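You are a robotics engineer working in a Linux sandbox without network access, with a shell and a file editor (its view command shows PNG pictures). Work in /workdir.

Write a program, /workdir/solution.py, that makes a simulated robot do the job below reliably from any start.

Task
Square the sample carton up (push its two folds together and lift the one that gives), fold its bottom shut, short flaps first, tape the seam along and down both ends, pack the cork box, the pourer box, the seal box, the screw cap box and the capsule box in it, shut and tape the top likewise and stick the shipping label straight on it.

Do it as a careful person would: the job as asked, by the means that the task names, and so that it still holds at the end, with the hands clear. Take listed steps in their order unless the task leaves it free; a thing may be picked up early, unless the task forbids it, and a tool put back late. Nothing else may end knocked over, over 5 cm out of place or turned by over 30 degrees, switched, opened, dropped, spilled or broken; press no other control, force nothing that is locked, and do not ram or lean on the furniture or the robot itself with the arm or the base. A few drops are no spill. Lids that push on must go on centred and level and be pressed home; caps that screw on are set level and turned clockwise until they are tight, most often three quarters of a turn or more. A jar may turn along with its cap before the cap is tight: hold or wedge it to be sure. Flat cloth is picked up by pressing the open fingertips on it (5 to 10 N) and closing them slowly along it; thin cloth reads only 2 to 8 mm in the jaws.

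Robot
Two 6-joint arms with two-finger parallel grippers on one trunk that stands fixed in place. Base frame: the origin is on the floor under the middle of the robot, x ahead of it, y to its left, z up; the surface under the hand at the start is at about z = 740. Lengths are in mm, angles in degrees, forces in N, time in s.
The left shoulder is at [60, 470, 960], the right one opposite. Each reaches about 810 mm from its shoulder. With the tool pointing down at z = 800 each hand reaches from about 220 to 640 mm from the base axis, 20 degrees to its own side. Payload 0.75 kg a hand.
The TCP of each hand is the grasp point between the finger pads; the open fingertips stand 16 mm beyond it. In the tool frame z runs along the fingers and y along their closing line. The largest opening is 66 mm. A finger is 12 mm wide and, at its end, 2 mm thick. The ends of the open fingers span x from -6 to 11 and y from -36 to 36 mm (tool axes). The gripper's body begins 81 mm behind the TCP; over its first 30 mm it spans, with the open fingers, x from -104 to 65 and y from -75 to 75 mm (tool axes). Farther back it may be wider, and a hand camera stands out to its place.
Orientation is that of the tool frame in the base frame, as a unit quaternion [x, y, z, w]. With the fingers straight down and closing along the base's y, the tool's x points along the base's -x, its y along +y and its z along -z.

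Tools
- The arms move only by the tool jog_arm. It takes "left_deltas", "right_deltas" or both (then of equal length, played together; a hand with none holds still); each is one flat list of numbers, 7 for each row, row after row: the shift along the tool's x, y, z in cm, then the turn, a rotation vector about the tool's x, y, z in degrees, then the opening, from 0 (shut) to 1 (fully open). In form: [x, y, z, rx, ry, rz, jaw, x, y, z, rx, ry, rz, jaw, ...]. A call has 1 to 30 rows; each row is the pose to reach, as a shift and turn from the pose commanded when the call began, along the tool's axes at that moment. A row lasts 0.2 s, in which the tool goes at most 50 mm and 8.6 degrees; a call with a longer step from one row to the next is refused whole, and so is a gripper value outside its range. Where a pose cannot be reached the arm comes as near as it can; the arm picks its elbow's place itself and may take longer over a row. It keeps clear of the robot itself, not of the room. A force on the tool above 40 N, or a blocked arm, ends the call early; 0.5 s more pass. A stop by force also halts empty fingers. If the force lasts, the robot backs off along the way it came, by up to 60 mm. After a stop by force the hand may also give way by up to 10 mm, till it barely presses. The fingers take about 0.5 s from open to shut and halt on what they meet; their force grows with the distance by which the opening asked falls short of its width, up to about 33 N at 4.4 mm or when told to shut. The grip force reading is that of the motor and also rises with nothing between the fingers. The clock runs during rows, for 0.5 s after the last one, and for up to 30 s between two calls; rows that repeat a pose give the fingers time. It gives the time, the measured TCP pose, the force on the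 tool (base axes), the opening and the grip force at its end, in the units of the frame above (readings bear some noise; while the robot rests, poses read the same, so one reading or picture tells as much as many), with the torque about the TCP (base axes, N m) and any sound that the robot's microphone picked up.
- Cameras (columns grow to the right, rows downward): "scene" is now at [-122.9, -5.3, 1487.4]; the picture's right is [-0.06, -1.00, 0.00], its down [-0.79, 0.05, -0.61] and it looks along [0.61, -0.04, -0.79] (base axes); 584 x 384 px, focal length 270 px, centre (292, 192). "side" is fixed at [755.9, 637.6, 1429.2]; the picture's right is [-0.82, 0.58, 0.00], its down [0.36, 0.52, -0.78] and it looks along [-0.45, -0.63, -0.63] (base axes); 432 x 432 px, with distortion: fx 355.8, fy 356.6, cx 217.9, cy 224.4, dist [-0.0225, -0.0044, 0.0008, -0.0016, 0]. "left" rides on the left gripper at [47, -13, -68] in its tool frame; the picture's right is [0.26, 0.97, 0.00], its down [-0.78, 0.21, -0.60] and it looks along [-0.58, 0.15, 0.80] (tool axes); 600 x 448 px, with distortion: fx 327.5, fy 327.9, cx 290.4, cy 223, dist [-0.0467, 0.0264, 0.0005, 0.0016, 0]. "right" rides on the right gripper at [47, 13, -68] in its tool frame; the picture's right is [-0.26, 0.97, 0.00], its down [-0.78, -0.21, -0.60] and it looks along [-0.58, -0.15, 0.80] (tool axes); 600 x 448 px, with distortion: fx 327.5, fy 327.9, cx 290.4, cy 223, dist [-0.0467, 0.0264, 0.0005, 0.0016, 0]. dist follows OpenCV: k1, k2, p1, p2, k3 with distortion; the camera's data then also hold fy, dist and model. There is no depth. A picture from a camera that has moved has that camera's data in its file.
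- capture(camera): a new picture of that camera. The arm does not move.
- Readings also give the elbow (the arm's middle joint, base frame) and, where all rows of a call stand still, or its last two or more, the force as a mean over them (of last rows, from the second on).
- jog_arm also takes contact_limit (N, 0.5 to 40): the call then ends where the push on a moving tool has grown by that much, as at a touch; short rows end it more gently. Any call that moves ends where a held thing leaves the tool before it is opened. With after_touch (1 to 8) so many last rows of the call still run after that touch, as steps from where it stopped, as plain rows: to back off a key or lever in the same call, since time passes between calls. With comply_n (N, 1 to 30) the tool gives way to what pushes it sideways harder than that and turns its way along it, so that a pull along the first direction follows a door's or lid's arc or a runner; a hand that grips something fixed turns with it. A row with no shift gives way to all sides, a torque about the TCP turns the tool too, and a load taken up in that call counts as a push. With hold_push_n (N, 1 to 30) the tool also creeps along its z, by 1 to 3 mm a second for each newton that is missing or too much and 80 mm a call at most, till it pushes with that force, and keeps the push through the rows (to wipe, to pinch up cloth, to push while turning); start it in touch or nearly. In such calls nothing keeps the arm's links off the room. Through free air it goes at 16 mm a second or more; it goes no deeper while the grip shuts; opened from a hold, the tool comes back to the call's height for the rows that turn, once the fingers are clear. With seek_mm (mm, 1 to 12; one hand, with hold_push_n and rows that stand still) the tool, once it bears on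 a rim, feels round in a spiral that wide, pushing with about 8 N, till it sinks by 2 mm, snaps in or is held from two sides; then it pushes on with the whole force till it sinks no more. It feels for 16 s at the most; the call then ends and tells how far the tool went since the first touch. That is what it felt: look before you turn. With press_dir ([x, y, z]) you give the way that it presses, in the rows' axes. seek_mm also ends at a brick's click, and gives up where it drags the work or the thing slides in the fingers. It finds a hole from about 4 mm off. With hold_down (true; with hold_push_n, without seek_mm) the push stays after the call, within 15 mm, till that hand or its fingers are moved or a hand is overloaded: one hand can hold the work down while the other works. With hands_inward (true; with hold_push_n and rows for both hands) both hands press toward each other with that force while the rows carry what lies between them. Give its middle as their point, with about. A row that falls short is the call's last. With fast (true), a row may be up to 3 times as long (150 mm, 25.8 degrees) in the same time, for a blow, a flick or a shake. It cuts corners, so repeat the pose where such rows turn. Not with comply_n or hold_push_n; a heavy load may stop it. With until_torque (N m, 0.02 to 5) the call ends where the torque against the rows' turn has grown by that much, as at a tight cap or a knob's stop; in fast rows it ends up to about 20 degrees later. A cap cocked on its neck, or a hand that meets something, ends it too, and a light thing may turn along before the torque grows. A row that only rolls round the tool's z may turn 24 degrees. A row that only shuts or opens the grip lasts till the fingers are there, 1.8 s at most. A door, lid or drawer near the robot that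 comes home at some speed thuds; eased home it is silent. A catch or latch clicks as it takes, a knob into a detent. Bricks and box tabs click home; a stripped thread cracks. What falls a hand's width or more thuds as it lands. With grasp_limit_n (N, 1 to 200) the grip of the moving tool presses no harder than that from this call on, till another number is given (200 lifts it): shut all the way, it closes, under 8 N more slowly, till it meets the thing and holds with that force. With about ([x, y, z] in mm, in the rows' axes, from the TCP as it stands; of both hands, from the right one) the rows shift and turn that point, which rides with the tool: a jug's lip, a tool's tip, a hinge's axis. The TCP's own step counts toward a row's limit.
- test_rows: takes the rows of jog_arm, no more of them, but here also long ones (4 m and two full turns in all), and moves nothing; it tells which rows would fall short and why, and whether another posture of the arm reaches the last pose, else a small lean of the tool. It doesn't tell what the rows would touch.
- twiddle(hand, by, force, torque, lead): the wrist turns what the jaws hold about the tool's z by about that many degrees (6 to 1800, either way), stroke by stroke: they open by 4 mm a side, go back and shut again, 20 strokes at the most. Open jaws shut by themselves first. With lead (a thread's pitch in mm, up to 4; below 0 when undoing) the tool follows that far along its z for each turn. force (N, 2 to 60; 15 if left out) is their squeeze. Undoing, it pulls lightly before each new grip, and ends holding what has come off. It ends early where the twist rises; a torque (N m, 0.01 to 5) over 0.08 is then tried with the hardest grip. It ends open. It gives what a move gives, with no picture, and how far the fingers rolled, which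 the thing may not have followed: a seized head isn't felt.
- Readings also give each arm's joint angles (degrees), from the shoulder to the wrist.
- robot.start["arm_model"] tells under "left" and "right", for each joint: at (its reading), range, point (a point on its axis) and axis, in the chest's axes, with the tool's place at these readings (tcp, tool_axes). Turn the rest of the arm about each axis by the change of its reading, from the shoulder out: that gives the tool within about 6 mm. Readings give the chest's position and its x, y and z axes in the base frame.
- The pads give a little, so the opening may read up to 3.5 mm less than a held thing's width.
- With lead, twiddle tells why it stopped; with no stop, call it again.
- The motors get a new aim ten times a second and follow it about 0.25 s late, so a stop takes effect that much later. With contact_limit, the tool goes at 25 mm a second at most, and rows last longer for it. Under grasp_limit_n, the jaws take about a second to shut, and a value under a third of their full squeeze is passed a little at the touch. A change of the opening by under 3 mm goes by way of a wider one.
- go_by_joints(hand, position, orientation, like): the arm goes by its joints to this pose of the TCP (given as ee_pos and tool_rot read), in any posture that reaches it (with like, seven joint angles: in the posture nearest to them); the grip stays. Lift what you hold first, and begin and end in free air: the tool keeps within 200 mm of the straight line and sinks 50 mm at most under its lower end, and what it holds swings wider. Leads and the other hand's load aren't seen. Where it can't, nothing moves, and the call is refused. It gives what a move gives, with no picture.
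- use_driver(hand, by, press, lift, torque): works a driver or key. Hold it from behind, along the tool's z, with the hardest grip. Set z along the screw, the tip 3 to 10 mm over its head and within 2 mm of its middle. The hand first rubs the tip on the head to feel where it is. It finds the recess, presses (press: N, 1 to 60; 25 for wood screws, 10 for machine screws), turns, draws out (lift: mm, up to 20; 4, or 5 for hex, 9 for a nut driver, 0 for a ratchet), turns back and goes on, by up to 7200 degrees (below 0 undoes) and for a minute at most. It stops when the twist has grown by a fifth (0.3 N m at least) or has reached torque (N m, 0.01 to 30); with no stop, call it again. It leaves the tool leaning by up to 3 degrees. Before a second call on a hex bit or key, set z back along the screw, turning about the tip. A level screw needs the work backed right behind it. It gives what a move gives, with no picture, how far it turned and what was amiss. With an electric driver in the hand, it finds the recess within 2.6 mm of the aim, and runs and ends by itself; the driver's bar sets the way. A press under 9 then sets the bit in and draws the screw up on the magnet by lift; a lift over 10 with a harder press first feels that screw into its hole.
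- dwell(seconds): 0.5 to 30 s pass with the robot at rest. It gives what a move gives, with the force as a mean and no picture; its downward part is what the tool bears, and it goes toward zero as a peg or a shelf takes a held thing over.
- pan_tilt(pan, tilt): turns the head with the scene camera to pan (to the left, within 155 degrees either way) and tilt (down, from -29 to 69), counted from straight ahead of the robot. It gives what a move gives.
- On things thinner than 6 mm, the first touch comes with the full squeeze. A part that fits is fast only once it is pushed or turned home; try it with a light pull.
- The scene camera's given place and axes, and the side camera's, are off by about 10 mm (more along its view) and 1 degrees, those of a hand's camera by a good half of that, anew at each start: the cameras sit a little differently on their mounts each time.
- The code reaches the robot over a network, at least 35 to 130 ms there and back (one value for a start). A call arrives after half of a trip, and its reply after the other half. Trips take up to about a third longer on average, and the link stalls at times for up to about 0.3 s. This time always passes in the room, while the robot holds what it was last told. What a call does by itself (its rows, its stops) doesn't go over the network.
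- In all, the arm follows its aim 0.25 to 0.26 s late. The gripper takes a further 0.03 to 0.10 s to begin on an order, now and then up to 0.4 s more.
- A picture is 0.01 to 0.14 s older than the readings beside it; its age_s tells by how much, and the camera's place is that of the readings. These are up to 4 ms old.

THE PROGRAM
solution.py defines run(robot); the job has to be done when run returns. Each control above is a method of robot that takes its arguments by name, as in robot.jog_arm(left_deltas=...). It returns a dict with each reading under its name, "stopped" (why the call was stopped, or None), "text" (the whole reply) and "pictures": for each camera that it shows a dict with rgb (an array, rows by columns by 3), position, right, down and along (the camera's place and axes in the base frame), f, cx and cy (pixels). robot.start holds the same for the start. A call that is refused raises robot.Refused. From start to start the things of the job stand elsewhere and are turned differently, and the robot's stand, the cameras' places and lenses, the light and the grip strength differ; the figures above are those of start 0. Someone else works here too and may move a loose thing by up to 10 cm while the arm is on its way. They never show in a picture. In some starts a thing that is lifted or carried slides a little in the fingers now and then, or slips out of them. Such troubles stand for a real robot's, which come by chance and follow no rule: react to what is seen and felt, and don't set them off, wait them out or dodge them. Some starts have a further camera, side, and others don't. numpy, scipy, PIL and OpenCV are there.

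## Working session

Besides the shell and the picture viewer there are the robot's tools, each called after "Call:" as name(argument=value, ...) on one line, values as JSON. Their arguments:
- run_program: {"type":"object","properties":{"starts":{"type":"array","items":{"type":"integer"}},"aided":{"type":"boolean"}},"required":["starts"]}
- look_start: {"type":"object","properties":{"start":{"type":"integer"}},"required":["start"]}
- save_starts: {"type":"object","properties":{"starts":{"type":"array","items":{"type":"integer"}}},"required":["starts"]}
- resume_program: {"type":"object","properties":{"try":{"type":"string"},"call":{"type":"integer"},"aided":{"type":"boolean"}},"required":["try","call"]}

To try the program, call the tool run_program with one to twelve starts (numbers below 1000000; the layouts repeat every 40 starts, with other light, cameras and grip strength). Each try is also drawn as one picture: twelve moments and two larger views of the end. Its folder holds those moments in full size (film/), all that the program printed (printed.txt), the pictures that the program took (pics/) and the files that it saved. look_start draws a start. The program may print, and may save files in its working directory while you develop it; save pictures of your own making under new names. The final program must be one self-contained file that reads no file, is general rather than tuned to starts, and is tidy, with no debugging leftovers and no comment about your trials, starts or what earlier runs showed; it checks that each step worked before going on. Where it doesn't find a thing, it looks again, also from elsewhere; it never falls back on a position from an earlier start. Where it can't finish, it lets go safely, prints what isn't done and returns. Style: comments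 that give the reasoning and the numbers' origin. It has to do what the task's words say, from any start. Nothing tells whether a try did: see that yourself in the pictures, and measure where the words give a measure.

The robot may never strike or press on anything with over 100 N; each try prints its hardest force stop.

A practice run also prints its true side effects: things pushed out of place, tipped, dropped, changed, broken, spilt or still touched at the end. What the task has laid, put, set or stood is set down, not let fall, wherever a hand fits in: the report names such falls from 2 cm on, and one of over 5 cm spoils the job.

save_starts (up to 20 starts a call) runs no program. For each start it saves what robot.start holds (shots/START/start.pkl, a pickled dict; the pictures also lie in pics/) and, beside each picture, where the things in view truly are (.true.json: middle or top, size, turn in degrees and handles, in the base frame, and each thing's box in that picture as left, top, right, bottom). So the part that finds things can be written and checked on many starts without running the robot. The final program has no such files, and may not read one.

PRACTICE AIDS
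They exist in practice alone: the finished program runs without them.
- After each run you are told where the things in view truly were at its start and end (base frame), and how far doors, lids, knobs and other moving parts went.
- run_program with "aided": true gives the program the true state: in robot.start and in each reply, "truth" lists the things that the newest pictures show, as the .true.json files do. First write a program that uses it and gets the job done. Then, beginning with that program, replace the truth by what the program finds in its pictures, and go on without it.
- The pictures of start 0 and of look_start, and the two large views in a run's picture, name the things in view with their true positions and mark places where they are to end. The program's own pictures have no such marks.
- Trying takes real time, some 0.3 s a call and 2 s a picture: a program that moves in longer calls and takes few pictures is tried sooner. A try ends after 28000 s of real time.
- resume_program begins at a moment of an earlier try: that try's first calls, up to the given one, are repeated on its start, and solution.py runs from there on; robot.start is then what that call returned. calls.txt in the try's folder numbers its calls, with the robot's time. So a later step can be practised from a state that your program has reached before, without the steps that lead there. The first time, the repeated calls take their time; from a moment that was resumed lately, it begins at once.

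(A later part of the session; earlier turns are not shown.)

Call:
run_program(starts=[68,69,71,72,74,75,76,77,78,79], aided=true)

```text
start 68: the program ran to its end; ended at 1155 s after 751 calls; force stops 0; side effects: none; picture: runs/098_start68/film.png
truly, at the start (base frame, mm): sample carton middle [379.0, -255.0, 742.0], turned -102.0 degrees; cork box middle [345.0, -41.0, 759.0], turned 1.0 degrees; sample carton inside top [335.0, -246.0, 828.0], turned -102.0 degrees; pourer box middle [330.0, 249.0, 760.0], turned -166.0 degrees; seal box middle [433.0, 57.0, 757.0], turned -174.0 degrees; screw cap box middle [278.0, 39.0, 758.0], turned -166.0 degrees; capsule box middle [391.0, 142.0, 760.0], turned 8.0 degrees; shipping label middle [573.0, -3.0, 815.0], turned -72.0 degrees; sample carton left wall middle [386.0, -221.0, 749.0], turned to 2.0 degrees (shut 90.0, open 0.0); sample carton left bottom flap middle [298.0, -203.0, 749.0], turned to 0.0 degrees (shut 90.0, open 0.0); sample carton front bottom flap middle [287.0, -237.0, 742.0], turned to 0.0 degrees (shut 90.0, open 0.0); sample carton left top flap middle [474.0, -239.0, 749.0], turned to 0.0 degrees (shut 90.0, open 0.0); sample carton front top flap middle [471.0, -274.0, 742.0], turned to 0.0 degrees (shut 90.0, open 0.0); label feeder middle [598.0, 5.0, 777.0], turned -72.0 degrees; sample carton back wall middle [345.0, -422.0, 752.0], turned to 178.0 degrees (shut 90.0, open 0.0); sample carton back bottom flap middle [253.0, -403.0, 752.0], turned to 0.0 degrees (shut 90.0, open 0.0)
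truly, at the end (base frame, mm): cork box middle [411.0, -238.0, 766.0], turned 128.0 degrees; sample carton inside top [373.0, -189.0, 748.0], turned -50.0 degrees; pourer box middle [406.0, -238.0, 805.0], turned 128.0 degrees; seal box middle [378.0, -121.0, 764.0], turned 130.0 degrees; screw cap box middle [323.0, -170.0, 765.0], turned 132.0 degrees; capsule box middle [321.0, -161.0, 803.0], turned -51.0 degrees; shipping label middle [406.0, -161.0, 845.0], turned -138.0 degrees; clamp disc middle [325.0, 715.0, 750.0], turned -90.0 degrees; red tape gun middle [477.0, -659.0, 769.0], turned 20.0 degrees
truly, parts that move: sample carton left wall turns from 90 (shut) to 0 (open) degrees: 2 at the start, 2 to 127.7 on the way, 89.6 at the end; sample carton left bottom flap turns from 90 (shut) to 0 (open) degrees: 0 at the start, -0.7 to 113.4 on the way, 89.7 at the end; sample carton front bottom flap turns from 90 (shut) to 0 (open) degrees: 0 at the start, 0 to 90.3 on the way, 90 at the end; sample carton left top flap turns from 90 (shut) to 0 (open) degrees: 0 at the start, -0.1 to 99.7 on the way, 89.9 at the end; sample carton front top flap turns from 90 (shut) to 0 (open) degrees: 0 at the start, -0.7 to 90.3 on the way, 90.2 at the end; sample carton back wall turns from 90 (shut) to 0 (open) degrees: 178 at the start, 52.3 to 178 on the way, 90.4 at the end; sample carton back bottom flap turns from 90 (shut) to 0 (open) degrees: 0 at the start, 0 to 90.3 on the way, 90 at the end; sample carton back top flap turns from 90 (shut) to 0 (open) degrees: 0 at the start, -1.3 to 90.3 on the way, 89.7 at the end

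start 69: the program ran to its end; ended at 1109 s after 715 calls; force stops 0; side effects: none; picture: runs/098_start69/film.png
truly, at the start (base frame, mm): sample carton middle [445.0, -65.0, 742.0], turned -90.0 degrees; cork box middle [335.0, 140.0, 759.0], turned -86.0 degrees; sample carton inside top [400.0, -65.0, 828.0], turned -90.0 degrees; pourer box middle [420.0, 150.0, 760.0], turned -93.0 degrees; seal box middle [500.0, 160.0, 757.0], turned 126.0 degrees; screw cap box middle [367.0, 302.0, 758.0], turned -54.0 degrees; capsule box middle [482.0, 302.0, 760.0], turned -142.0 degrees; shipping label middle [605.0, 160.0, 815.0], turned -90.0 degrees; sample carton left bottom flap middle [355.0, -30.0, 749.0], turned to 0.0 degrees (shut 90.0, open 0.0); sample carton front bottom flap middle [351.0, -65.0, 742.0], turned to 0.0 degrees (shut 90.0, open 0.0); sample carton left wall middle [445.0, -30.0, 749.0], turned to 2.0 degrees (shut 90.0, open 0.0); sample carton back bottom flap middle [351.0, -235.0, 752.0], turned to 0.0 degrees (shut 90.0, open 0.0); sample carton back wall middle [445.0, -235.0, 752.0], turned to 178.0 degrees (shut 90.0, open 0.0); sample carton right bottom flap middle [355.0, -270.0, 745.0], turned to -0.0 degrees (shut 90.0, open 0.0); sample carton left top flap middle [535.0, -30.0, 749.0], turned to 0.0 degrees (shut 90.0, open 0.0); label feeder middle [631.0, 160.0, 777.0], turned -90.0 degrees
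truly, at the end (base frame, mm): sample carton middle [442.0, -135.0, 792.0], turned -47.0 degrees; cork box middle [427.0, -242.0, 766.0], turned 134.0 degrees; sample carton inside top [379.0, -194.0, 748.0], turned -47.0 degrees; pourer box middle [417.0, -235.0, 805.0], turned -46.0 degrees; seal box middle [386.0, -128.0, 764.0], turned -48.0 degrees; screw cap box middle [326.0, -176.0, 765.0], turned 135.0 degrees; capsule box middle [327.0, -169.0, 803.0], turned 135.0 degrees; shipping label middle [413.0, -162.0, 845.0], turned -136.0 degrees
truly, parts that move: sample carton left bottom flap turns from 90 (shut) to 0 (open) degrees: 0 at the start, 0 to 110 on the way, 89.7 at the end; sample carton front bottom flap turns from 90 (shut) to 0 (open) degrees: 0 at the start, 0 to 90.3 on the way, 90 at the end; sample carton left wall turns from 90 (shut) to 0 (open) degrees: 2 at the start, 2 to 130.2 on the way, 89.6 at the end; sample carton back bottom flap turns from 90 (shut) to 0 (open) degrees: 0 at the start, 0 to 90.3 on the way, 90 at the end; sample carton back wall turns from 90 (shut) to 0 (open) degrees: 178 at the start, 49.8 to 178 on the way, 90.4 at the end; sample carton right bottom flap turns from 90 (shut) to 0 (open) degrees: -0 at the start, -0 to 96 on the way, 89.7 at the end; sample carton left top flap turns from 90 (shut) to 0 (open) degrees: 0 at the start, -0.3 to 99.8 on the way, 89.9 at the end; sample carton front top flap turns from 90 (shut) to 0 (open) degrees: 0 at the start, 0 to 90.3 on the way, 90.2 at the end

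start 71: the program ran to its end; ended at 1375 s after 866 calls; force stops 0; side effects: none; picture: runs/098_start71/film.png
truly, at the start (base frame, mm): sample carton middle [411.0, -210.0, 742.0], turned -74.0 degrees; cork box middle [332.0, 141.0, 759.0], turned -12.0 degrees; sample carton inside top [368.0, -223.0, 828.0], turned -74.0 degrees; pourer box middle [426.0, 67.0, 760.0], turned -88.0 degrees; seal box middle [507.0, 75.0, 757.0], turned -82.0 degrees; screw cap box middle [469.0, 251.0, 758.0], turned 173.0 degrees; capsule box middle [339.0, -18.0, 760.0], turned -50.0 degrees; shipping label middle [611.0, 138.0, 815.0], turned -96.0 degrees; sample carton left bottom flap middle [315.0, -202.0, 749.0], turned to 0.0 degrees (shut 90.0, open 0.0); sample carton left wall middle [401.0, -177.0, 749.0], turned to 2.0 degrees (shut 90.0, open 0.0); sample carton front bottom flap middle [321.0, -236.0, 742.0], turned to 0.0 degrees (shut 90.0, open 0.0); sample carton left top flap middle [487.0, -152.0, 749.0], turned to 0.0 degrees (shut 90.0, open 0.0); sample carton front top flap middle [501.0, -184.0, 742.0], turned to 0.0 degrees (shut 90.0, open 0.0); sample carton back bottom flap middle [368.0, -400.0, 752.0], turned to 0.0 degrees (shut 90.0, open 0.0); sample carton back wall middle [458.0, -374.0, 752.0], turned to 178.0 degrees (shut 90.0, open 0.0); sample carton right bottom flap middle [381.0, -432.0, 745.0], turned to -0.0 degrees (shut 90.0, open 0.0)
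truly, at the end (base frame, mm): cork box middle [414.0, -221.0, 767.0], turned 130.0 degrees; sample carton inside top [361.0, -168.0, 748.0], turned -50.0 degrees; pourer box middle [365.0, -171.0, 793.0], turned 52.0 degrees; seal box middle [367.0, -105.0, 765.0], turned 140.0 degrees; screw cap box middle [297.0, -139.0, 765.0], turned -42.0 degrees; capsule box middle [305.0, -141.0, 803.0], turned -46.0 degrees; shipping label middle [393.0, -141.0, 847.0], turned -140.0 degrees; clamp disc middle [375.0, 765.0, 750.0], turned -90.0 degrees
truly, parts that move: sample carton left bottom flap turns from 90 (shut) to 0 (open) degrees: 0 at the start, 0 to 123.2 on the way, 89.7 at the end; sample carton left wall turns from 90 (shut) to 0 (open) degrees: 2 at the start, 2 to 127 on the way, 89.9 at the end; sample carton front bottom flap turns from 90 (shut) to 0 (open) degrees: 0 at the start, -1.6 to 90.3 on the way, 89.7 at the end; sample carton left top flap turns from 90 (shut) to 0 (open) degrees: 0 at the start, -2.7 to 99.6 on the way, 89.7 at the end; sample carton front top flap turns from 90 (shut) to 0 (open) degrees: 0 at the start, 0 to 89.8 on the way, 88.8 at the end; sample carton back bottom flap turns from 90 (shut) to 0 (open) degrees: 0 at the start, -2.3 to 90.3 on the way, 89.9 at the end; sample carton back wall turns from 90 (shut) to 0 (open) degrees: 178 at the start, 53 to 178 on the way, 90.1 at the end; sample carton right bottom flap turns from 90 (shut) to 0 (open) degrees: -0 at the start, -0 to 99.6 on the way, 89.7 at the end
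Folding again, as the flaps jam.
Trying again, as the right hand cannot reach [167.  91. 972.].

start 72: the program ran to its end; ended at 1178 s after 721 calls; force stops 0; side effects: none; picture: runs/098_start72/film.png
truly, at the start (base frame, mm): sample carton middle [514.0, -149.0, 742.0], turned -118.0 degrees; cork box middle [321.0, -7.0, 759.0], turned -71.0 degrees; sample carton inside top [474.0, -128.0, 828.0], turned -118.0 degrees; pourer box middle [509.0, 139.0, 760.0], turned -33.0 degrees; seal box middle [500.0, 40.0, 757.0], turned -88.0 degrees; screw cap box middle [375.0, 138.0, 758.0], turned 120.0 degrees; capsule box middle [492.0, 247.0, 760.0], turned 30.0 degrees; shipping label middle [625.0, 62.0, 815.0], turned -85.0 degrees; sample carton back bottom flap middle [350.0, -254.0, 752.0], turned to 0.0 degrees (shut 90.0, open 0.0); sample carton front bottom flap middle [431.0, -104.0, 742.0], turned to 0.0 degrees (shut 90.0, open 0.0); sample carton left bottom flap middle [451.0, -75.0, 749.0], turned to 0.0 degrees (shut 90.0, open 0.0); sample carton back wall middle [433.0, -298.0, 752.0], turned to 178.0 degrees (shut 90.0, open 0.0); sample carton left wall middle [530.0, -118.0, 749.0], turned to 2.0 degrees (shut 90.0, open 0.0); sample carton back top flap middle [515.0, -343.0, 752.0], turned to 0.0 degrees (shut 90.0, open 0.0); label feeder middle [651.0, 64.0, 777.0], turned -85.0 degrees; sample carton front top flap middle [596.0, -194.0, 742.0], turned to 0.0 degrees (shut 90.0, open 0.0)
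truly, at the end (base frame, mm): sample carton middle [460.0, -145.0, 792.0], turned -48.0 degrees; cork box middle [432.0, -244.0, 766.0], turned 132.0 degrees; sample carton inside top [395.0, -203.0, 748.0], turned -48.0 degrees; pourer box middle [439.0, -252.0, 805.0], turned -49.0 degrees; seal box middle [399.0, -137.0, 764.0], turned 137.0 degrees; screw cap box middle [339.0, -182.0, 765.0], turned -47.0 degrees; capsule box middle [344.0, -178.0, 803.0], turned -48.0 degrees; shipping label middle [430.0, -176.0, 845.0], turned -138.0 degrees
truly, parts that move: sample carton back bottom flap turns from 90 (shut) to 0 (open) degrees: 0 at the start, 0 to 90.3 on the way, 90 at the end; sample carton front bottom flap turns from 90 (shut) to 0 (open) degrees: 0 at the start, 0 to 90.3 on the way, 90 at the end; sample carton left bottom flap turns from 90 (shut) to 0 (open) degrees: 0 at the start, 0 to 111 on the way, 89.7 at the end; sample carton back wall turns from 90 (shut) to 0 (open) degrees: 178 at the start, 49.3 to 178 on the way, 90.3 at the end; sample carton left wall turns from 90 (shut) to 0 (open) degrees: 2 at the start, 2 to 130.7 on the way, 89.7 at the end; sample carton back top flap turns from 90 (shut) to 0 (open) degrees: 0 at the start, -0.4 to 90.3 on the way, 89.7 at the end; sample carton front top flap turns from 90 (shut) to 0 (open) degrees: 0 at the start, -0.6 to 90.3 on the way, 90.3 at the end; sample carton left top flap turns from 90 (shut) to 0 (open) degrees: 0 at the start, 0 to 99.8 on the way, 90 at the end

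start 74: the program ran to its end; ended at 1051 s after 654 calls; force stops 0; side effects: none; picture: runs/098_start74/film.png
truly, at the start (base frame, mm): sample carton middle [404.0, -85.0, 742.0], turned -91.0 degrees; cork box middle [337.0, 163.0, 759.0], turned 108.0 degrees; sample carton inside top [359.0, -84.0, 828.0], turned -91.0 degrees; pourer box middle [479.0, 183.0, 760.0], turned -2.0 degrees; seal box middle [428.0, 385.0, 757.0], turned 33.0 degrees; screw cap box middle [352.0, 260.0, 758.0], turned -7.0 degrees; capsule box middle [550.0, 351.0, 760.0], turned -65.0 degrees; shipping label middle [648.0, 143.0, 815.0], turned -79.0 degrees; sample carton left bottom flap middle [315.0, -48.0, 749.0], turned to 0.0 degrees (shut 90.0, open 0.0); sample carton left wall middle [404.0, -50.0, 749.0], turned to 2.0 degrees (shut 90.0, open 0.0); sample carton front bottom flap middle [310.0, -83.0, 742.0], turned to 0.0 degrees (shut 90.0, open 0.0); sample carton left top flap middle [494.0, -51.0, 749.0], turned to 0.0 degrees (shut 90.0, open 0.0); sample carton front top flap middle [498.0, -86.0, 742.0], turned to 0.0 degrees (shut 90.0, open 0.0); sample carton back bottom flap middle [307.0, -253.0, 752.0], turned to 0.0 degrees (shut 90.0, open 0.0); sample carton back wall middle [401.0, -255.0, 752.0], turned to 178.0 degrees (shut 90.0, open 0.0); sample carton right wall middle [400.0, -290.0, 745.0], turned to 2.0 degrees (shut 90.0, open 0.0)
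truly, at the end (base frame, mm): cork box middle [431.0, -232.0, 766.0], turned -42.0 degrees; sample carton inside top [377.0, -185.0, 748.0], turned -43.0 degrees; pourer box middle [420.0, -220.0, 805.0], turned -42.0 degrees; seal box middle [371.0, -118.0, 764.0], turned -43.0 degrees; screw cap box middle [321.0, -168.0, 765.0], turned 138.0 degrees; capsule box middle [324.0, -170.0, 803.0], turned 138.0 degrees; shipping label middle [408.0, -151.0, 845.0], turned -132.0 degrees
truly, parts that move: sample carton left bottom flap turns from 90 (shut) to 0 (open) degrees: 0 at the start, 0 to 100.8 on the way, 89.7 at the end; sample carton left wall turns from 90 (shut) to 0 (open) degrees: 2 at the start, 2 to 133.6 on the way, 89.6 at the end; sample carton front bottom flap turns from 90 (shut) to 0 (open) degrees: 0 at the start, 0 to 90.3 on the way, 90 at the end; sample carton left top flap turns from 90 (shut) to 0 (open) degrees: 0 at the start, 0 to 99.7 on the way, 90 at the end; sample carton front top flap turns from 90 (shut) to 0 (open) degrees: 0 at the start, -0.2 to 90.3 on the way, 90.2 at the end; sample carton back bottom flap turns from 90 (shut) to 0 (open) degrees: 0 at the start, 0 to 90.3 on the way, 90 at the end; sample carton back wall turns from 90 (shut) to 0 (open) degrees: 178 at the start, 46.4 to 178 on the way, 90.4 at the end; sample carton right wall turns from 90 (shut) to 0 (open) degrees: 2 at the start, 2 to 133.6 on the way, 89.6 at the end

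start 75: the program ran to its end; ended at 143 s after 64 calls; force stops 0; side effects: none; picture: runs/098_start75/film.png
truly, at the start (base frame, mm): sample carton middle [496.0, -176.0, 742.0], turned -82.0 degrees; cork box middle [309.0, -8.0, 759.0], turned -89.0 degrees; sample carton inside top [452.0, -183.0, 828.0], turned -82.0 degrees; pourer box middle [416.0, 98.0, 760.0], turned -76.0 degrees; seal box middle [330.0, 107.0, 757.0], turned -115.0 degrees; screw cap box middle [414.0, 245.0, 758.0], turned -17.0 degrees; capsule box middle [556.0, 249.0, 760.0], turned 59.0 degrees; shipping label middle [566.0, 75.0, 815.0], turned -80.0 degrees; sample carton left bottom flap middle [402.0, -154.0, 749.0], turned to 0.0 degrees (shut 90.0, open 0.0); sample carton front bottom flap middle [403.0, -189.0, 742.0], turned to 0.0 degrees (shut 90.0, open 0.0); label feeder middle [592.0, 79.0, 777.0], turned -80.0 degrees; sample carton left wall middle [491.0, -142.0, 749.0], turned to 2.0 degrees (shut 90.0, open 0.0); sample carton back bottom flap middle [426.0, -358.0, 752.0], turned to 0.0 degrees (shut 90.0, open 0.0); sample carton left top flap middle [580.0, -129.0, 749.0], turned to 0.0 degrees (shut 90.0, open 0.0); sample carton right bottom flap middle [435.0, -392.0, 745.0], turned to -0.0 degrees (shut 90.0, open 0.0); sample carton back wall middle [519.0, -345.0, 752.0], turned to 178.0 degrees (shut 90.0, open 0.0)
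truly, at the end (base frame, mm): cork box middle [309.0, -8.0, 759.0], turned -89.0 degrees; sample carton inside top [452.0, -183.0, 828.0], turned -82.0 degrees; pourer box middle [416.0, 98.0, 760.0], turned -76.0 degrees; seal box middle [330.0, 107.0, 757.0], turned -115.0 degrees; screw cap box middle [414.0, 245.0, 758.0], turned -17.0 degrees; capsule box middle [556.0, 249.0, 760.0], turned 59.0 degrees; shipping label middle [566.0, 75.0, 815.0], turned -80.0 degrees; label feeder middle [592.0, 79.0, 777.0], turned -80.0 degrees; sample carton left bottom flap middle [402.0, -154.0, 749.0], turned to 0.0 degrees (shut 90.0, open 0.0); sample carton left wall middle [491.0, -142.0, 749.0], turned to 2.0 degrees (shut 90.0, open 0.0); sample carton front bottom flap middle [403.0, -189.0, 742.0], turned to 0.0 degrees (shut 90.0, open 0.0); sample carton left top flap middle [580.0, -129.0, 749.0], turned to 0.0 degrees (shut 90.0, open 0.0); sample carton front top flap middle [589.0, -164.0, 742.0], turned to 0.0 degrees (shut 90.0, open 0.0)
truly, parts that move: sample carton left bottom flap turns from 90 (shut) to 0 (open) degrees: 0 at the start, 0 to 0 on the way, 0 at the end; sample carton front bottom flap turns from 90 (shut) to 0 (open) degrees: 0 at the start, 0 to 0 on the way, 0 at the end; sample carton left wall turns from 90 (shut) to 0 (open) degrees: 2 at the start, 2 to 2 on the way, 2 at the end; sample carton back bottom flap turns from 90 (shut) to 0 (open) degrees: 0 at the start, 0 to 0 on the way, 0 at the end; sample carton left top flap turns from 90 (shut) to 0 (open) degrees: 0 at the start, 0 to 0 on the way, 0 at the end; sample carton right bottom flap turns from 90 (shut) to 0 (open) degrees: -0 at the start, -0 to -0 on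 the way, -0 at the end; sample carton back wall turns from 90 (shut) to 0 (open) degrees: 178 at the start, 178 to 178 on the way, 178 at the end; sample carton front top flap turns from 90 (shut) to 0 (open) degrees: 0 at the start, 0 to 0 on the way, 0 at the end
FAILED lay_out Stuck('there is no way to fold the carton')

start 76: the program ran to its end; ended at 433 s after 243 calls; force stops 0; side effects: sample carton is still touched; sample carton right is still touched; sample carton left is still touched; picture: runs/098_start76/film.png
truly, at the start (base frame, mm): sample carton middle [456.0, -103.0, 742.0], turned -66.0 degrees; cork box middle [465.0, 355.0, 759.0], turned 1.0 degrees; sample carton inside top [415.0, -121.0, 828.0], turned -66.0 degrees; pourer box middle [426.0, 128.0, 760.0], turned -93.0 degrees; seal box middle [503.0, 126.0, 757.0], turned -72.0 degrees; screw cap box middle [339.0, 162.0, 758.0], turned 121.0 degrees; capsule box middle [452.0, 257.0, 760.0], turned -67.0 degrees; shipping label middle [633.0, 132.0, 815.0], turned -64.0 degrees; sample carton left bottom flap middle [360.0, -107.0, 749.0], turned to 0.0 degrees (shut 90.0, open 0.0); sample carton front bottom flap middle [370.0, -140.0, 742.0], turned to 0.0 degrees (shut 90.0, open 0.0); sample carton left wall middle [442.0, -71.0, 749.0], turned to 2.0 degrees (shut 90.0, open 0.0); sample carton back bottom flap middle [438.0, -296.0, 752.0], turned to 0.0 degrees (shut 90.0, open 0.0); sample carton back wall middle [524.0, -258.0, 752.0], turned to 178.0 degrees (shut 90.0, open 0.0); sample carton left top flap middle [524.0, -34.0, 749.0], turned to 0.0 degrees (shut 90.0, open 0.0); sample carton front top flap middle [542.0, -65.0,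 742.0], turned to 0.0 degrees (shut 90.0, open 0.0); label feeder middle [656.0, 144.0, 777.0], turned -64.0 degrees
truly, at the end (base frame, mm): sample carton middle [461.0, -95.0, 742.0], turned -72.0 degrees; cork box middle [465.0, 355.0, 759.0], turned 1.0 degrees; sample carton inside top [419.0, -109.0, 829.0], turned -72.0 degrees; pourer box middle [378.0, 419.0, 760.0], turned -151.0 degrees; seal box middle [503.0, 126.0, 757.0], turned -72.0 degrees; screw cap box middle [343.0, 316.0, 758.0], turned 179.0 degrees; capsule box middle [452.0, 257.0, 760.0], turned -67.0 degrees; shipping label middle [633.0, 132.0, 815.0], turned -64.0 degrees; sample carton left wall middle [451.0, -61.0, 749.0], turned to 2.0 degrees (shut 90.0, open 0.0); sample carton right wall middle [525.0, -290.0, 744.0], turned to 2.0 degrees (shut 90.0, open 0.0); sample carton left bottom flap middle [365.0, -89.0, 749.0], turned to 0.0 degrees (shut 90.0, open 0.0); sample carton right bottom flap middle [440.0, -318.0, 744.0], turned to -0.0 degrees (shut 90.0, open 0.0); sample carton back wall middle [514.0, -256.0, 751.0], turned to 178.0 degrees (shut 90.0, open 0.0); sample carton left top flap middle [536.0, -33.0, 749.0], turned to 0.0 degrees (shut 90.0, open 0.0); sample carton front bottom flap middle [372.0, -124.0, 742.0], turned to 0.0 degrees (shut 90.0, open 0.0); sample carton back bottom flap middle [425.0, -285.0, 751.0], turned to 0.0 degrees (shut 90.0, open 0.0)
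truly, parts that move: sample carton left bottom flap turns from 90 (shut) to 0 (open) degrees: 0 at the start, 0 to 0 on the way, 0 at the end; sample carton front bottom flap turns from 90 (shut) to 0 (open) degrees: 0 at the start, 0 to 0.1 on the way, 0 at the end; sample carton left wall turns from 90 (shut) to 0 (open) degrees: 2 at the start, 2 to 3.1 on the way, 2 at the end; sample carton back bottom flap turns from 90 (shut) to 0 (open) degrees: 0 at the start, 0 to 0 on the way, 0 at the end; sample carton back wall turns from 90 (shut) to 0 (open) degrees: 178 at the start, 176.9 to 178 on the way, 178 at the end; sample carton left top flap turns from 90 (shut) to 0 (open) degrees: 0 at the start, 0 to 0 on the way, 0 at the end; sample carton front top flap turns from 90 (shut) to 0 (open) degrees: 0 at the start, 0 to 0.1 on the way, 0.1 at the end; sample carton back top flap turns from 90 (shut) to 0 (open) degrees: 0 at the start, 0 to 0 on the way, 0 at the end
Trying again, as the folds does not give.
Trying again, as the folds does not give.
Trying again, as the folds does not give.
Trying again, as the folds does not give.
FAILED square Stuck('the folds does not give')

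start 77: the program ran to its end; ended at 1074 s after 701 calls; force stops 0; side effects: none; picture: runs/098_start77/film.png
truly, at the start (base frame, mm): cork box middle [295.0, 203.0, 759.0], turned -94.0 degrees; sample carton inside top [309.0, -40.0, 828.0], turned -60.0 degrees; pourer box middle [370.0, 200.0, 760.0], turned -93.0 degrees; seal box middle [446.0, 255.0, 757.0], turned -70.0 degrees; screw cap box middle [311.0, 339.0, 758.0], turned 44.0 degrees; capsule box middle [457.0, 354.0, 760.0], turned 16.0 degrees; shipping label middle [586.0, 258.0, 815.0], turned -89.0 degrees; label feeder middle [612.0, 258.0, 777.0], turned -89.0 degrees; sample carton left bottom flap middle [252.0, -31.0, 749.0], turned to 0.0 degrees (shut 90.0, open 0.0); sample carton left wall middle [330.0, 13.0, 749.0], turned to 2.0 degrees (shut 90.0, open 0.0); sample carton front bottom flap middle [266.0, -64.0, 742.0], turned to 0.0 degrees (shut 90.0, open 0.0); sample carton left top flap middle [408.0, 57.0, 749.0], turned to 0.0 degrees (shut 90.0, open 0.0); sample carton front top flap middle [429.0, 29.0, 742.0], turned to 0.0 degrees (shut 90.0, open 0.0); sample carton back bottom flap middle [350.0, -212.0, 752.0], turned to 0.0 degrees (shut 90.0, open 0.0); sample carton back wall middle [431.0, -165.0, 752.0], turned to 178.0 degrees (shut 90.0, open 0.0); sample carton right bottom flap middle [370.0, -240.0, 745.0], turned to -0.0 degrees (shut 90.0, open 0.0)
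truly, at the end (base frame, mm): cork box middle [406.0, -261.0, 766.0], turned -51.0 degrees; sample carton inside top [371.0, -219.0, 748.0], turned -50.0 degrees; pourer box middle [405.0, -258.0, 805.0], turned 128.0 degrees; seal box middle [377.0, -153.0, 764.0], turned 128.0 degrees; screw cap box middle [318.0, -197.0, 765.0], turned -52.0 degrees; capsule box middle [320.0, -190.0, 803.0], turned -52.0 degrees; shipping label middle [408.0, -188.0, 845.0], turned -140.0 degrees
truly, parts that move: sample carton left bottom flap turns from 90 (shut) to 0 (open) degrees: 0 at the start, 0 to 99.6 on the way, 89.7 at the end; sample carton left wall turns from 90 (shut) to 0 (open) degrees: 2 at the start, 2 to 129.1 on the way, 89.7 at the end; sample carton front bottom flap turns from 90 (shut) to 0 (open) degrees: 0 at the start, 0 to 90.3 on the way, 90 at the end; sample carton left top flap turns from 90 (shut) to 0 (open) degrees: 0 at the start, 0 to 100 on the way, 90 at the end; sample carton front top flap turns from 90 (shut) to 0 (open) degrees: 0 at the start, 0 to 90.3 on the way, 90.2 at the end; sample carton back bottom flap turns from 90 (shut) to 0 (open) degrees: 0 at the start, -0.2 to 90.3 on the way, 90 at the end; sample carton back wall turns from 90 (shut) to 0 (open) degrees: 178 at the start, 50.9 to 178 on the way, 90.3 at the end; sample carton right bottom flap turns from 90 (shut) to 0 (open) degrees: -0 at the start, -0 to 101.5 on the way, 89.7 at the end
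Folding again, as the flaps jam.

start 78: the program ran to its end; ended at 1113 s after 709 calls; force stops 0; side effects: none; picture: runs/098_start78/film.png
truly, at the start (base frame, mm): sample carton middle [445.0, -165.0, 742.0], turned -90.0 degrees; cork box middle [319.0, 45.0, 759.0], turned -118.0 degrees; sample carton inside top [400.0, -165.0, 828.0], turned -90.0 degrees; pourer box middle [420.0, 50.0, 760.0], turned -93.0 degrees; seal box middle [511.0, -3.0, 757.0], turned 23.0 degrees; screw cap box middle [340.0, 197.0, 758.0], turned 104.0 degrees; capsule box middle [542.0, 197.0, 760.0], turned -106.0 degrees; shipping label middle [605.0, 60.0, 815.0], turned -90.0 degrees; clamp disc middle [375.0, 765.0, 750.0], turned -90.0 degrees; sample carton left bottom flap middle [355.0, -130.0, 749.0], turned to 0.0 degrees (shut 90.0, open 0.0); sample carton front bottom flap middle [351.0, -165.0, 742.0], turned to 0.0 degrees (shut 90.0, open 0.0); sample carton left wall middle [445.0, -130.0, 749.0], turned to 2.0 degrees (shut 90.0, open 0.0); sample carton back bottom flap middle [351.0, -335.0, 752.0], turned to 0.0 degrees (shut 90.0, open 0.0); sample carton back wall middle [445.0, -335.0, 752.0], turned to 178.0 degrees (shut 90.0, open 0.0); sample carton left top flap middle [535.0, -130.0, 749.0], turned to 0.0 degrees (shut 90.0, open 0.0); sample carton front top flap middle [539.0, -165.0, 742.0], turned to 0.0 degrees (shut 90.0, open 0.0)
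truly, at the end (base frame, mm): sample carton middle [436.0, -143.0, 792.0], turned -52.0 degrees; cork box middle [400.0, -242.0, 766.0], turned 126.0 degrees; sample carton inside top [368.0, -197.0, 748.0], turned -52.0 degrees; pourer box middle [402.0, -246.0, 805.0], turned 127.0 degrees; seal box middle [375.0, -125.0, 764.0], turned 127.0 degrees; screw cap box middle [314.0, -173.0, 765.0], turned -54.0 degrees; capsule box middle [319.0, -171.0, 803.0], turned 127.0 degrees; shipping label middle [402.0, -168.0, 845.0], turned -142.0 degrees; red tape gun middle [477.0, -607.0, 769.0], turned 9.0 degrees; clamp disc middle [375.0, 765.0, 750.0], turned -90.0 degrees
truly, parts that move: sample carton left bottom flap turns from 90 (shut) to 0 (open) degrees: 0 at the start, 0 to 99.8 on the way, 89.7 at the end; sample carton front bottom flap turns from 90 (shut) to 0 (open) degrees: 0 at the start, 0 to 90.3 on the way, 90 at the end; sample carton left wall turns from 90 (shut) to 0 (open) degrees: 2 at the start, 2 to 130.5 on the way, 89.6 at the end; sample carton back bottom flap turns from 90 (shut) to 0 (open) degrees: 0 at the start, 0 to 90.3 on the way, 90 at the end; sample carton back wall turns from 90 (shut) to 0 (open) degrees: 178 at the start, 49.5 to 178 on the way, 90.4 at the end; sample carton left top flap turns from 90 (shut) to 0 (open) degrees: 0 at the start, -0.2 to 99.7 on the way, 90 at the end; sample carton front top flap turns from 90 (shut) to 0 (open) degrees: 0 at the start, -0.1 to 90.3 on the way, 90.2 at the end; sample carton back top flap turns from 90 (shut) to 0 (open) degrees: 0 at the start, -1.2 to 90.3 on the way, 89.8 at the end

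start 79: the program ran to its end; ended at 1257 s after 755 calls; force stops 0; side effects: none; picture: runs/098_start79/film.png
truly, at the start (base frame, mm): sample carton middle [362.0, -155.0, 742.0], turned -82.0 degrees; cork box middle [319.0, 49.0, 759.0], turned -93.0 degrees; sample carton inside top [318.0, -161.0, 828.0], turned -82.0 degrees; pourer box middle [423.0, 102.0, 760.0], turned -62.0 degrees; seal box middle [616.0, -163.0, 757.0], turned 46.0 degrees; screw cap box middle [447.0, 297.0, 758.0], turned 15.0 degrees; capsule box middle [327.0, 270.0, 760.0], turned -111.0 degrees; shipping label middle [627.0, 93.0, 815.0], turned -128.0 degrees; sample carton left bottom flap middle [268.0, -133.0, 749.0], turned to 0.0 degrees (shut 90.0, open 0.0); sample carton left wall middle [358.0, -120.0, 749.0], turned to 2.0 degrees (shut 90.0, open 0.0); sample carton front bottom flap middle [269.0, -168.0, 742.0], turned to 0.0 degrees (shut 90.0, open 0.0); sample carton left top flap middle [447.0, -108.0, 749.0], turned to 0.0 degrees (shut 90.0, open 0.0); sample carton front top flap middle [455.0, -142.0, 742.0], turned to 0.0 degrees (shut 90.0, open 0.0); sample carton back bottom flap middle [293.0, -336.0, 752.0], turned to 0.0 degrees (shut 90.0, open 0.0); sample carton back wall middle [386.0, -323.0, 752.0], turned to 178.0 degrees (shut 90.0, open 0.0); sample carton right bottom flap middle [302.0, -371.0, 745.0], turned to -0.0 degrees (shut 90.0, open 0.0)
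truly, at the end (base frame, mm): sample carton middle [457.0, -152.0, 792.0], turned -50.0 degrees; cork box middle [424.0, -246.0, 766.0], turned 130.0 degrees; sample carton inside top [390.0, -208.0, 748.0], turned -50.0 degrees; pourer box middle [422.0, -250.0, 805.0], turned -51.0 degrees; seal box middle [394.0, -145.0, 764.0], turned -51.0 degrees; screw cap box middle [332.0, -183.0, 765.0], turned -50.0 degrees; capsule box middle [343.0, -188.0, 803.0], turned 128.0 degrees; shipping label middle [422.0, -175.0, 845.0], turned -140.0 degrees; clamp disc middle [375.0, 765.0, 750.0], turned -90.0 degrees
truly, parts that move: sample carton left bottom flap turns from 90 (shut) to 0 (open) degrees: 0 at the start, 0 to 104.4 on the way, 89.7 at the end; sample carton left wall turns from 90 (shut) to 0 (open) degrees: 2 at the start, 2 to 128.3 on the way, 89.5 at the end; sample carton front bottom flap turns from 90 (shut) to 0 (open) degrees: 0 at the start, -0.1 to 90.3 on the way, 90 at the end; sample carton left top flap turns from 90 (shut) to 0 (open) degrees: 0 at the start, 0 to 99.8 on the way, 89.9 at the end; sample carton front top flap turns from 90 (shut) to 0 (open) degrees: 0 at the start, -0.1 to 90.3 on the way, 90.2 at the end; sample carton back bottom flap turns from 90 (shut) to 0 (open) degrees: 0 at the start, 0 to 90.3 on the way, 90 at the end; sample carton back wall turns from 90 (shut) to 0 (open) degrees: 178 at the start, 51.7 to 178 on the way, 90.5 at the end; sample carton right bottom flap turns from 90 (shut) to 0 (open) degrees: -0 at the start, -0 to 101 on the way, 89.7 at the end
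Trying again, as the gun does not give.
```

```bash
cd /workdir; cat tools/lg.sh; echo; tail -25 runs/098_start75/log.txt | cut -c1-200; echo ======; awk '/===== 2/{p=1} p' runs/098_start76/log.txt | cut -c1-250 | head -70
```

```text
#!/bin/bash
# lg.sh RUN [from-stage-name] [exclude-regex]
for d in /workdir/runs/$1; do echo "## $(basename $d)"; sed -n "/===== .*${2:-}/,\$p" $d/log.txt | grep -v "^  File\|^    [a-zA-Z^~]\|^Traceback\|^$" | grep -v "${3:-spot }" | sed 's/array//g; s/  */ /g; s/\[ /[/g' | cut -c1-${W:-170}; done

58 v23 spot flat carton [ 500. -174.  -82.] 88.7
58 v23 spot leaflet [ 745. -273.    7.] 81.8
58 v23 spot label [569.  79.  10.] 98.9
58 v23 spot gun [ 738. -621.    6.] 83.6
58 v23 spot cork [312.  -4.  91.] 94.3
58 v23 spot pourer [418. 102. 103.] 84.3
58 v23 spot seal [332. 111.  65.] 93.6
58 v23 spot screw cap [416. 249. 162.] 87.2
58 v23 spot capsule [537. 271.  55.] 7.7
61 v25 spot capsule [556. 258.  46.] 23.5
64 v27 spot capsule [560. 255.  57.] 100.0
64 ===== 1 lay_out t 142.4 cpu 9
64 v27 tape the carton [ 415 -200  -52] 0.1
64 v27 fold the carton [ 420 -160  -85] -6.6
Traceback (most recent call last):
  File "/workdir/dev/dbg4.py", line 38, in stages
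    try: getattr(A,name)()
         ~~~~~~~~~~~~~~~^^
  File "/workdir/src/job.py", line 66, in lay_out
    self.folding = Carton(*self.choose("fold the carton", near(360, -130, -90, range(-30, 61, 15), range(-30, 31, 15), (-5, 0, 5)), self.rate_folding, 10), BOTTOM_UP)
                           ~~~~~~~~~~~^^^^^^^^^^^^^^^^^^^^^^^^^^^^^^^^^^^^^^^^^^^^^^^^^^^^^^^^^^^^^^^^^^^^^^^^^^^^^^^^^^^^^^^^^^^^^^^^^^^^^^^^^^^^^^^^^^^^
  File "/workdir/src/plan.py", line 87, in choose
    raise Stuck(f"there is no way to {what}")
arms.Stuck: there is no way to fold the carton

======
57 ===== 2 square t 129.5 cpu 30
57 v23 square the carton [460. -80. -70.] 12.6
57 v23 pick pourer Grip(end=0, tilt=15, lean=0, slack=10) 3.9
60 v25 spot pourer [429. 129.  87.] 94.5
63 v25 set the pourer box aside ((380, 420, 30), Grip(end=0, tilt=15, lean=0, slack=8)) 11.7
65   watch over lF[-1.0,-0.7,1.0][1,1,0] rF[3.0,-2.2,-3.7][-2,2,8] no truth
67   watch down lF[-0.5,-0.3,1.1][0,1,-1] rF[3.0,-2.2,-3.7][-2,2,8] no truth
71 v29 spot pourer [381. 420.  30.] 82.0
77 v32 spot flat carton [ 460. -100.  -66.] 92.8
87 v32 heights ({'left': 0.9359764169967777, 'right': -0.5948641528763119}, {'left': array([-119.1,  -12.7,    5.1]), 'right': array([293.4, -10. ,  12.4])}) None
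89 v32 force 3 {'left': array([-119.3,  -12.4,    5.1]), 'right': array([291.5, -11.1,  10. ])} 410.8
90 v32 force 8 {'left': array([-118.4,  -10.5,    4.8]), 'right': array([292.3, -12.1,  11.4])} 410.8
91 v32 force 14 {'left': array([-116. ,   -6.5,    5.2]), 'right': array([294.8, -13.7,  12.9])} 411.0
92 REPLY stopped in row 2 (right hand): the arm was blocked; the commanded pose is now the measured one []
92 v32 trouble the folds does not give None
97 v33 spot gun [ 620. -534.   22.] 91.4
97 v33 spot label [636. 137.  26.] 100.0
97 v33 spot cork [466. 360.   2.] 92.9
97 v33 spot pourer [376. 424.  31.] 93.9
97 v33 spot seal [505. 129. 109.] 72.7
97 v33 spot screw cap [340. 163. 121.] 100.0
97 v33 spot capsule [453. 261. 114.] 96.2
97 v33 spot flat carton [463. -98. -67.] 100.0
97 v33 square the carton [460. -80. -70.] 12.6
105 v36 spot flat carton [463. -97. -67.] 97.0
115 v36 heights ({'left': 1.0993343462140048, 'right': 3}, {'left': array([-118.3,  -10.9,    5.5]), 'right': array([293.4,  -9.8,  11.2])}) None
117 v36 force 3 {'left': array([-118.4,  -10.8,    5. ]), 'right': array([293. , -12. ,   7.5])} 411.4
118 v36 force 8 {'left': array([-117.8,  -10.5,    4.9]), 'right': array([292.6, -13.5,   6.6])} 410.4
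119   force {'left': [-15.8, 26.3, 12.6]}
119 v36 force 14 {'left': array([-116.3,  -10.2,    5. ]), 'right': array([293.7, -15.3,   7.4])} 410.1
120 REPLY stopped in row 2 (right hand): the arm was blocked; the commanded pose is now the measured one []
120 v36 trouble the folds does not give None
125 v37 spot gun [ 621. -534.   22.] 91.4
125 v37 spot label [636. 137.  26.] 100.0
125 v37 spot cork [466. 360.   2.] 92.9
125 v37 spot pourer [376. 424.  31.] 97.0
125 v37 spot seal [505. 129. 108.] 72.7
125 v37 spot screw cap [340. 163. 121.] 100.0
125 v37 spot capsule [453. 261. 114.] 96.2
125 v37 spot flat carton [463. -94. -68.] 100.0
125 v37 square the carton [463.43 -94.   -68.03] 10.4
133 v40 spot flat carton [463. -93. -68.] 95.7
143 v40 heights ({'left': 1.0657033062848997, 'right': 3}, {'left': array([-118.9,   -8.9,    5.3]), 'right': array([293.7,  -8.8,  14. ])}) None
145 v40 force 3 {'left': array([-118.8,   -9.1,    4.8]), 'right': array([291.5,  -8.3,  13. ])} 410.3
146 v40 force 8 {'left': array([-116.4,   -8.1,    5.1]), 'right': array([293.6, -10.5,  13.4])} 410.1
147   force {'left': [-14.4, 25.2, 8.1]}
147 v40 force 14 {'left': array([-115.6,   -7.4,    5.2]), 'right': array([294.4, -11.2,  13.4])} 410.1
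148 REPLY stopped in row 2 (right hand): the arm was blocked (hand on something outside); the commanded pose is now the measured one []
148 v40 trouble the folds does not give None
153 v41 spot gun [ 620. -534.   22.] 91.4
153 v41 spot label [636. 137.  26.] 100.0
153 v41 spot cork [466. 360.   2.] 92.9
153 v41 spot pourer [376. 424.  31.] 93.9
153 v41 spot seal [504. 129. 107.] 77.3
153 v41 spot screw cap [340. 163. 121.] 100.0
153 v41 spot capsule [453. 261. 114.] 96.2
153 v41 spot flat carton [ 467. -104.  -68.] 100.0
153 v41 square the carton [460. -80. -70.] 12.6
153 v41 pick screw cap Grip(end=1, tilt=0, lean=0, slack=17) 12.0
159 v43 spot screw cap [400. 166. 125.] 100.0
159 v43 pick screw cap Grip(end=1, tilt=0, lean=0, slack=17) 12.0
164 v45 spot screw cap [400. 166. 124.] 100.0
167 v45 set the screw cap box aside ((340, 320, 0), Grip(end=0, tilt=0, lean=0, slack=8)) 10.3
172   watch over lF[0.2,-0.3,-1.0][0,0,1] rF[-0.2,-0.5,-0.0][1,1,0] c[494, -186, 735] yaw -68.9 tilt 90.0 th 2.0 [0, 0, 0, 0]
174   watch down lF[-2.3,0.7,1.5][5,-2,1] rF[-0.2,-0.5,-0.0][1,1,0] c[494, -186, 735] yaw -69.0 tilt 90.0 th 2.0 [0, 0, 0, 0]
178 v49 spot screw cap [345. 318.  -1.] 92.0
178 v49 drag the carton (0, 0, 0, 65, 0) 19.0
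178 v49 drag the carton (0, 0, 0, 65, 0) 15.6
186 v52 spot flat carton [ 466. -103.  -69.] 99.4
190 v55 spot flat carton [459. -86. -69.] 90.2
```

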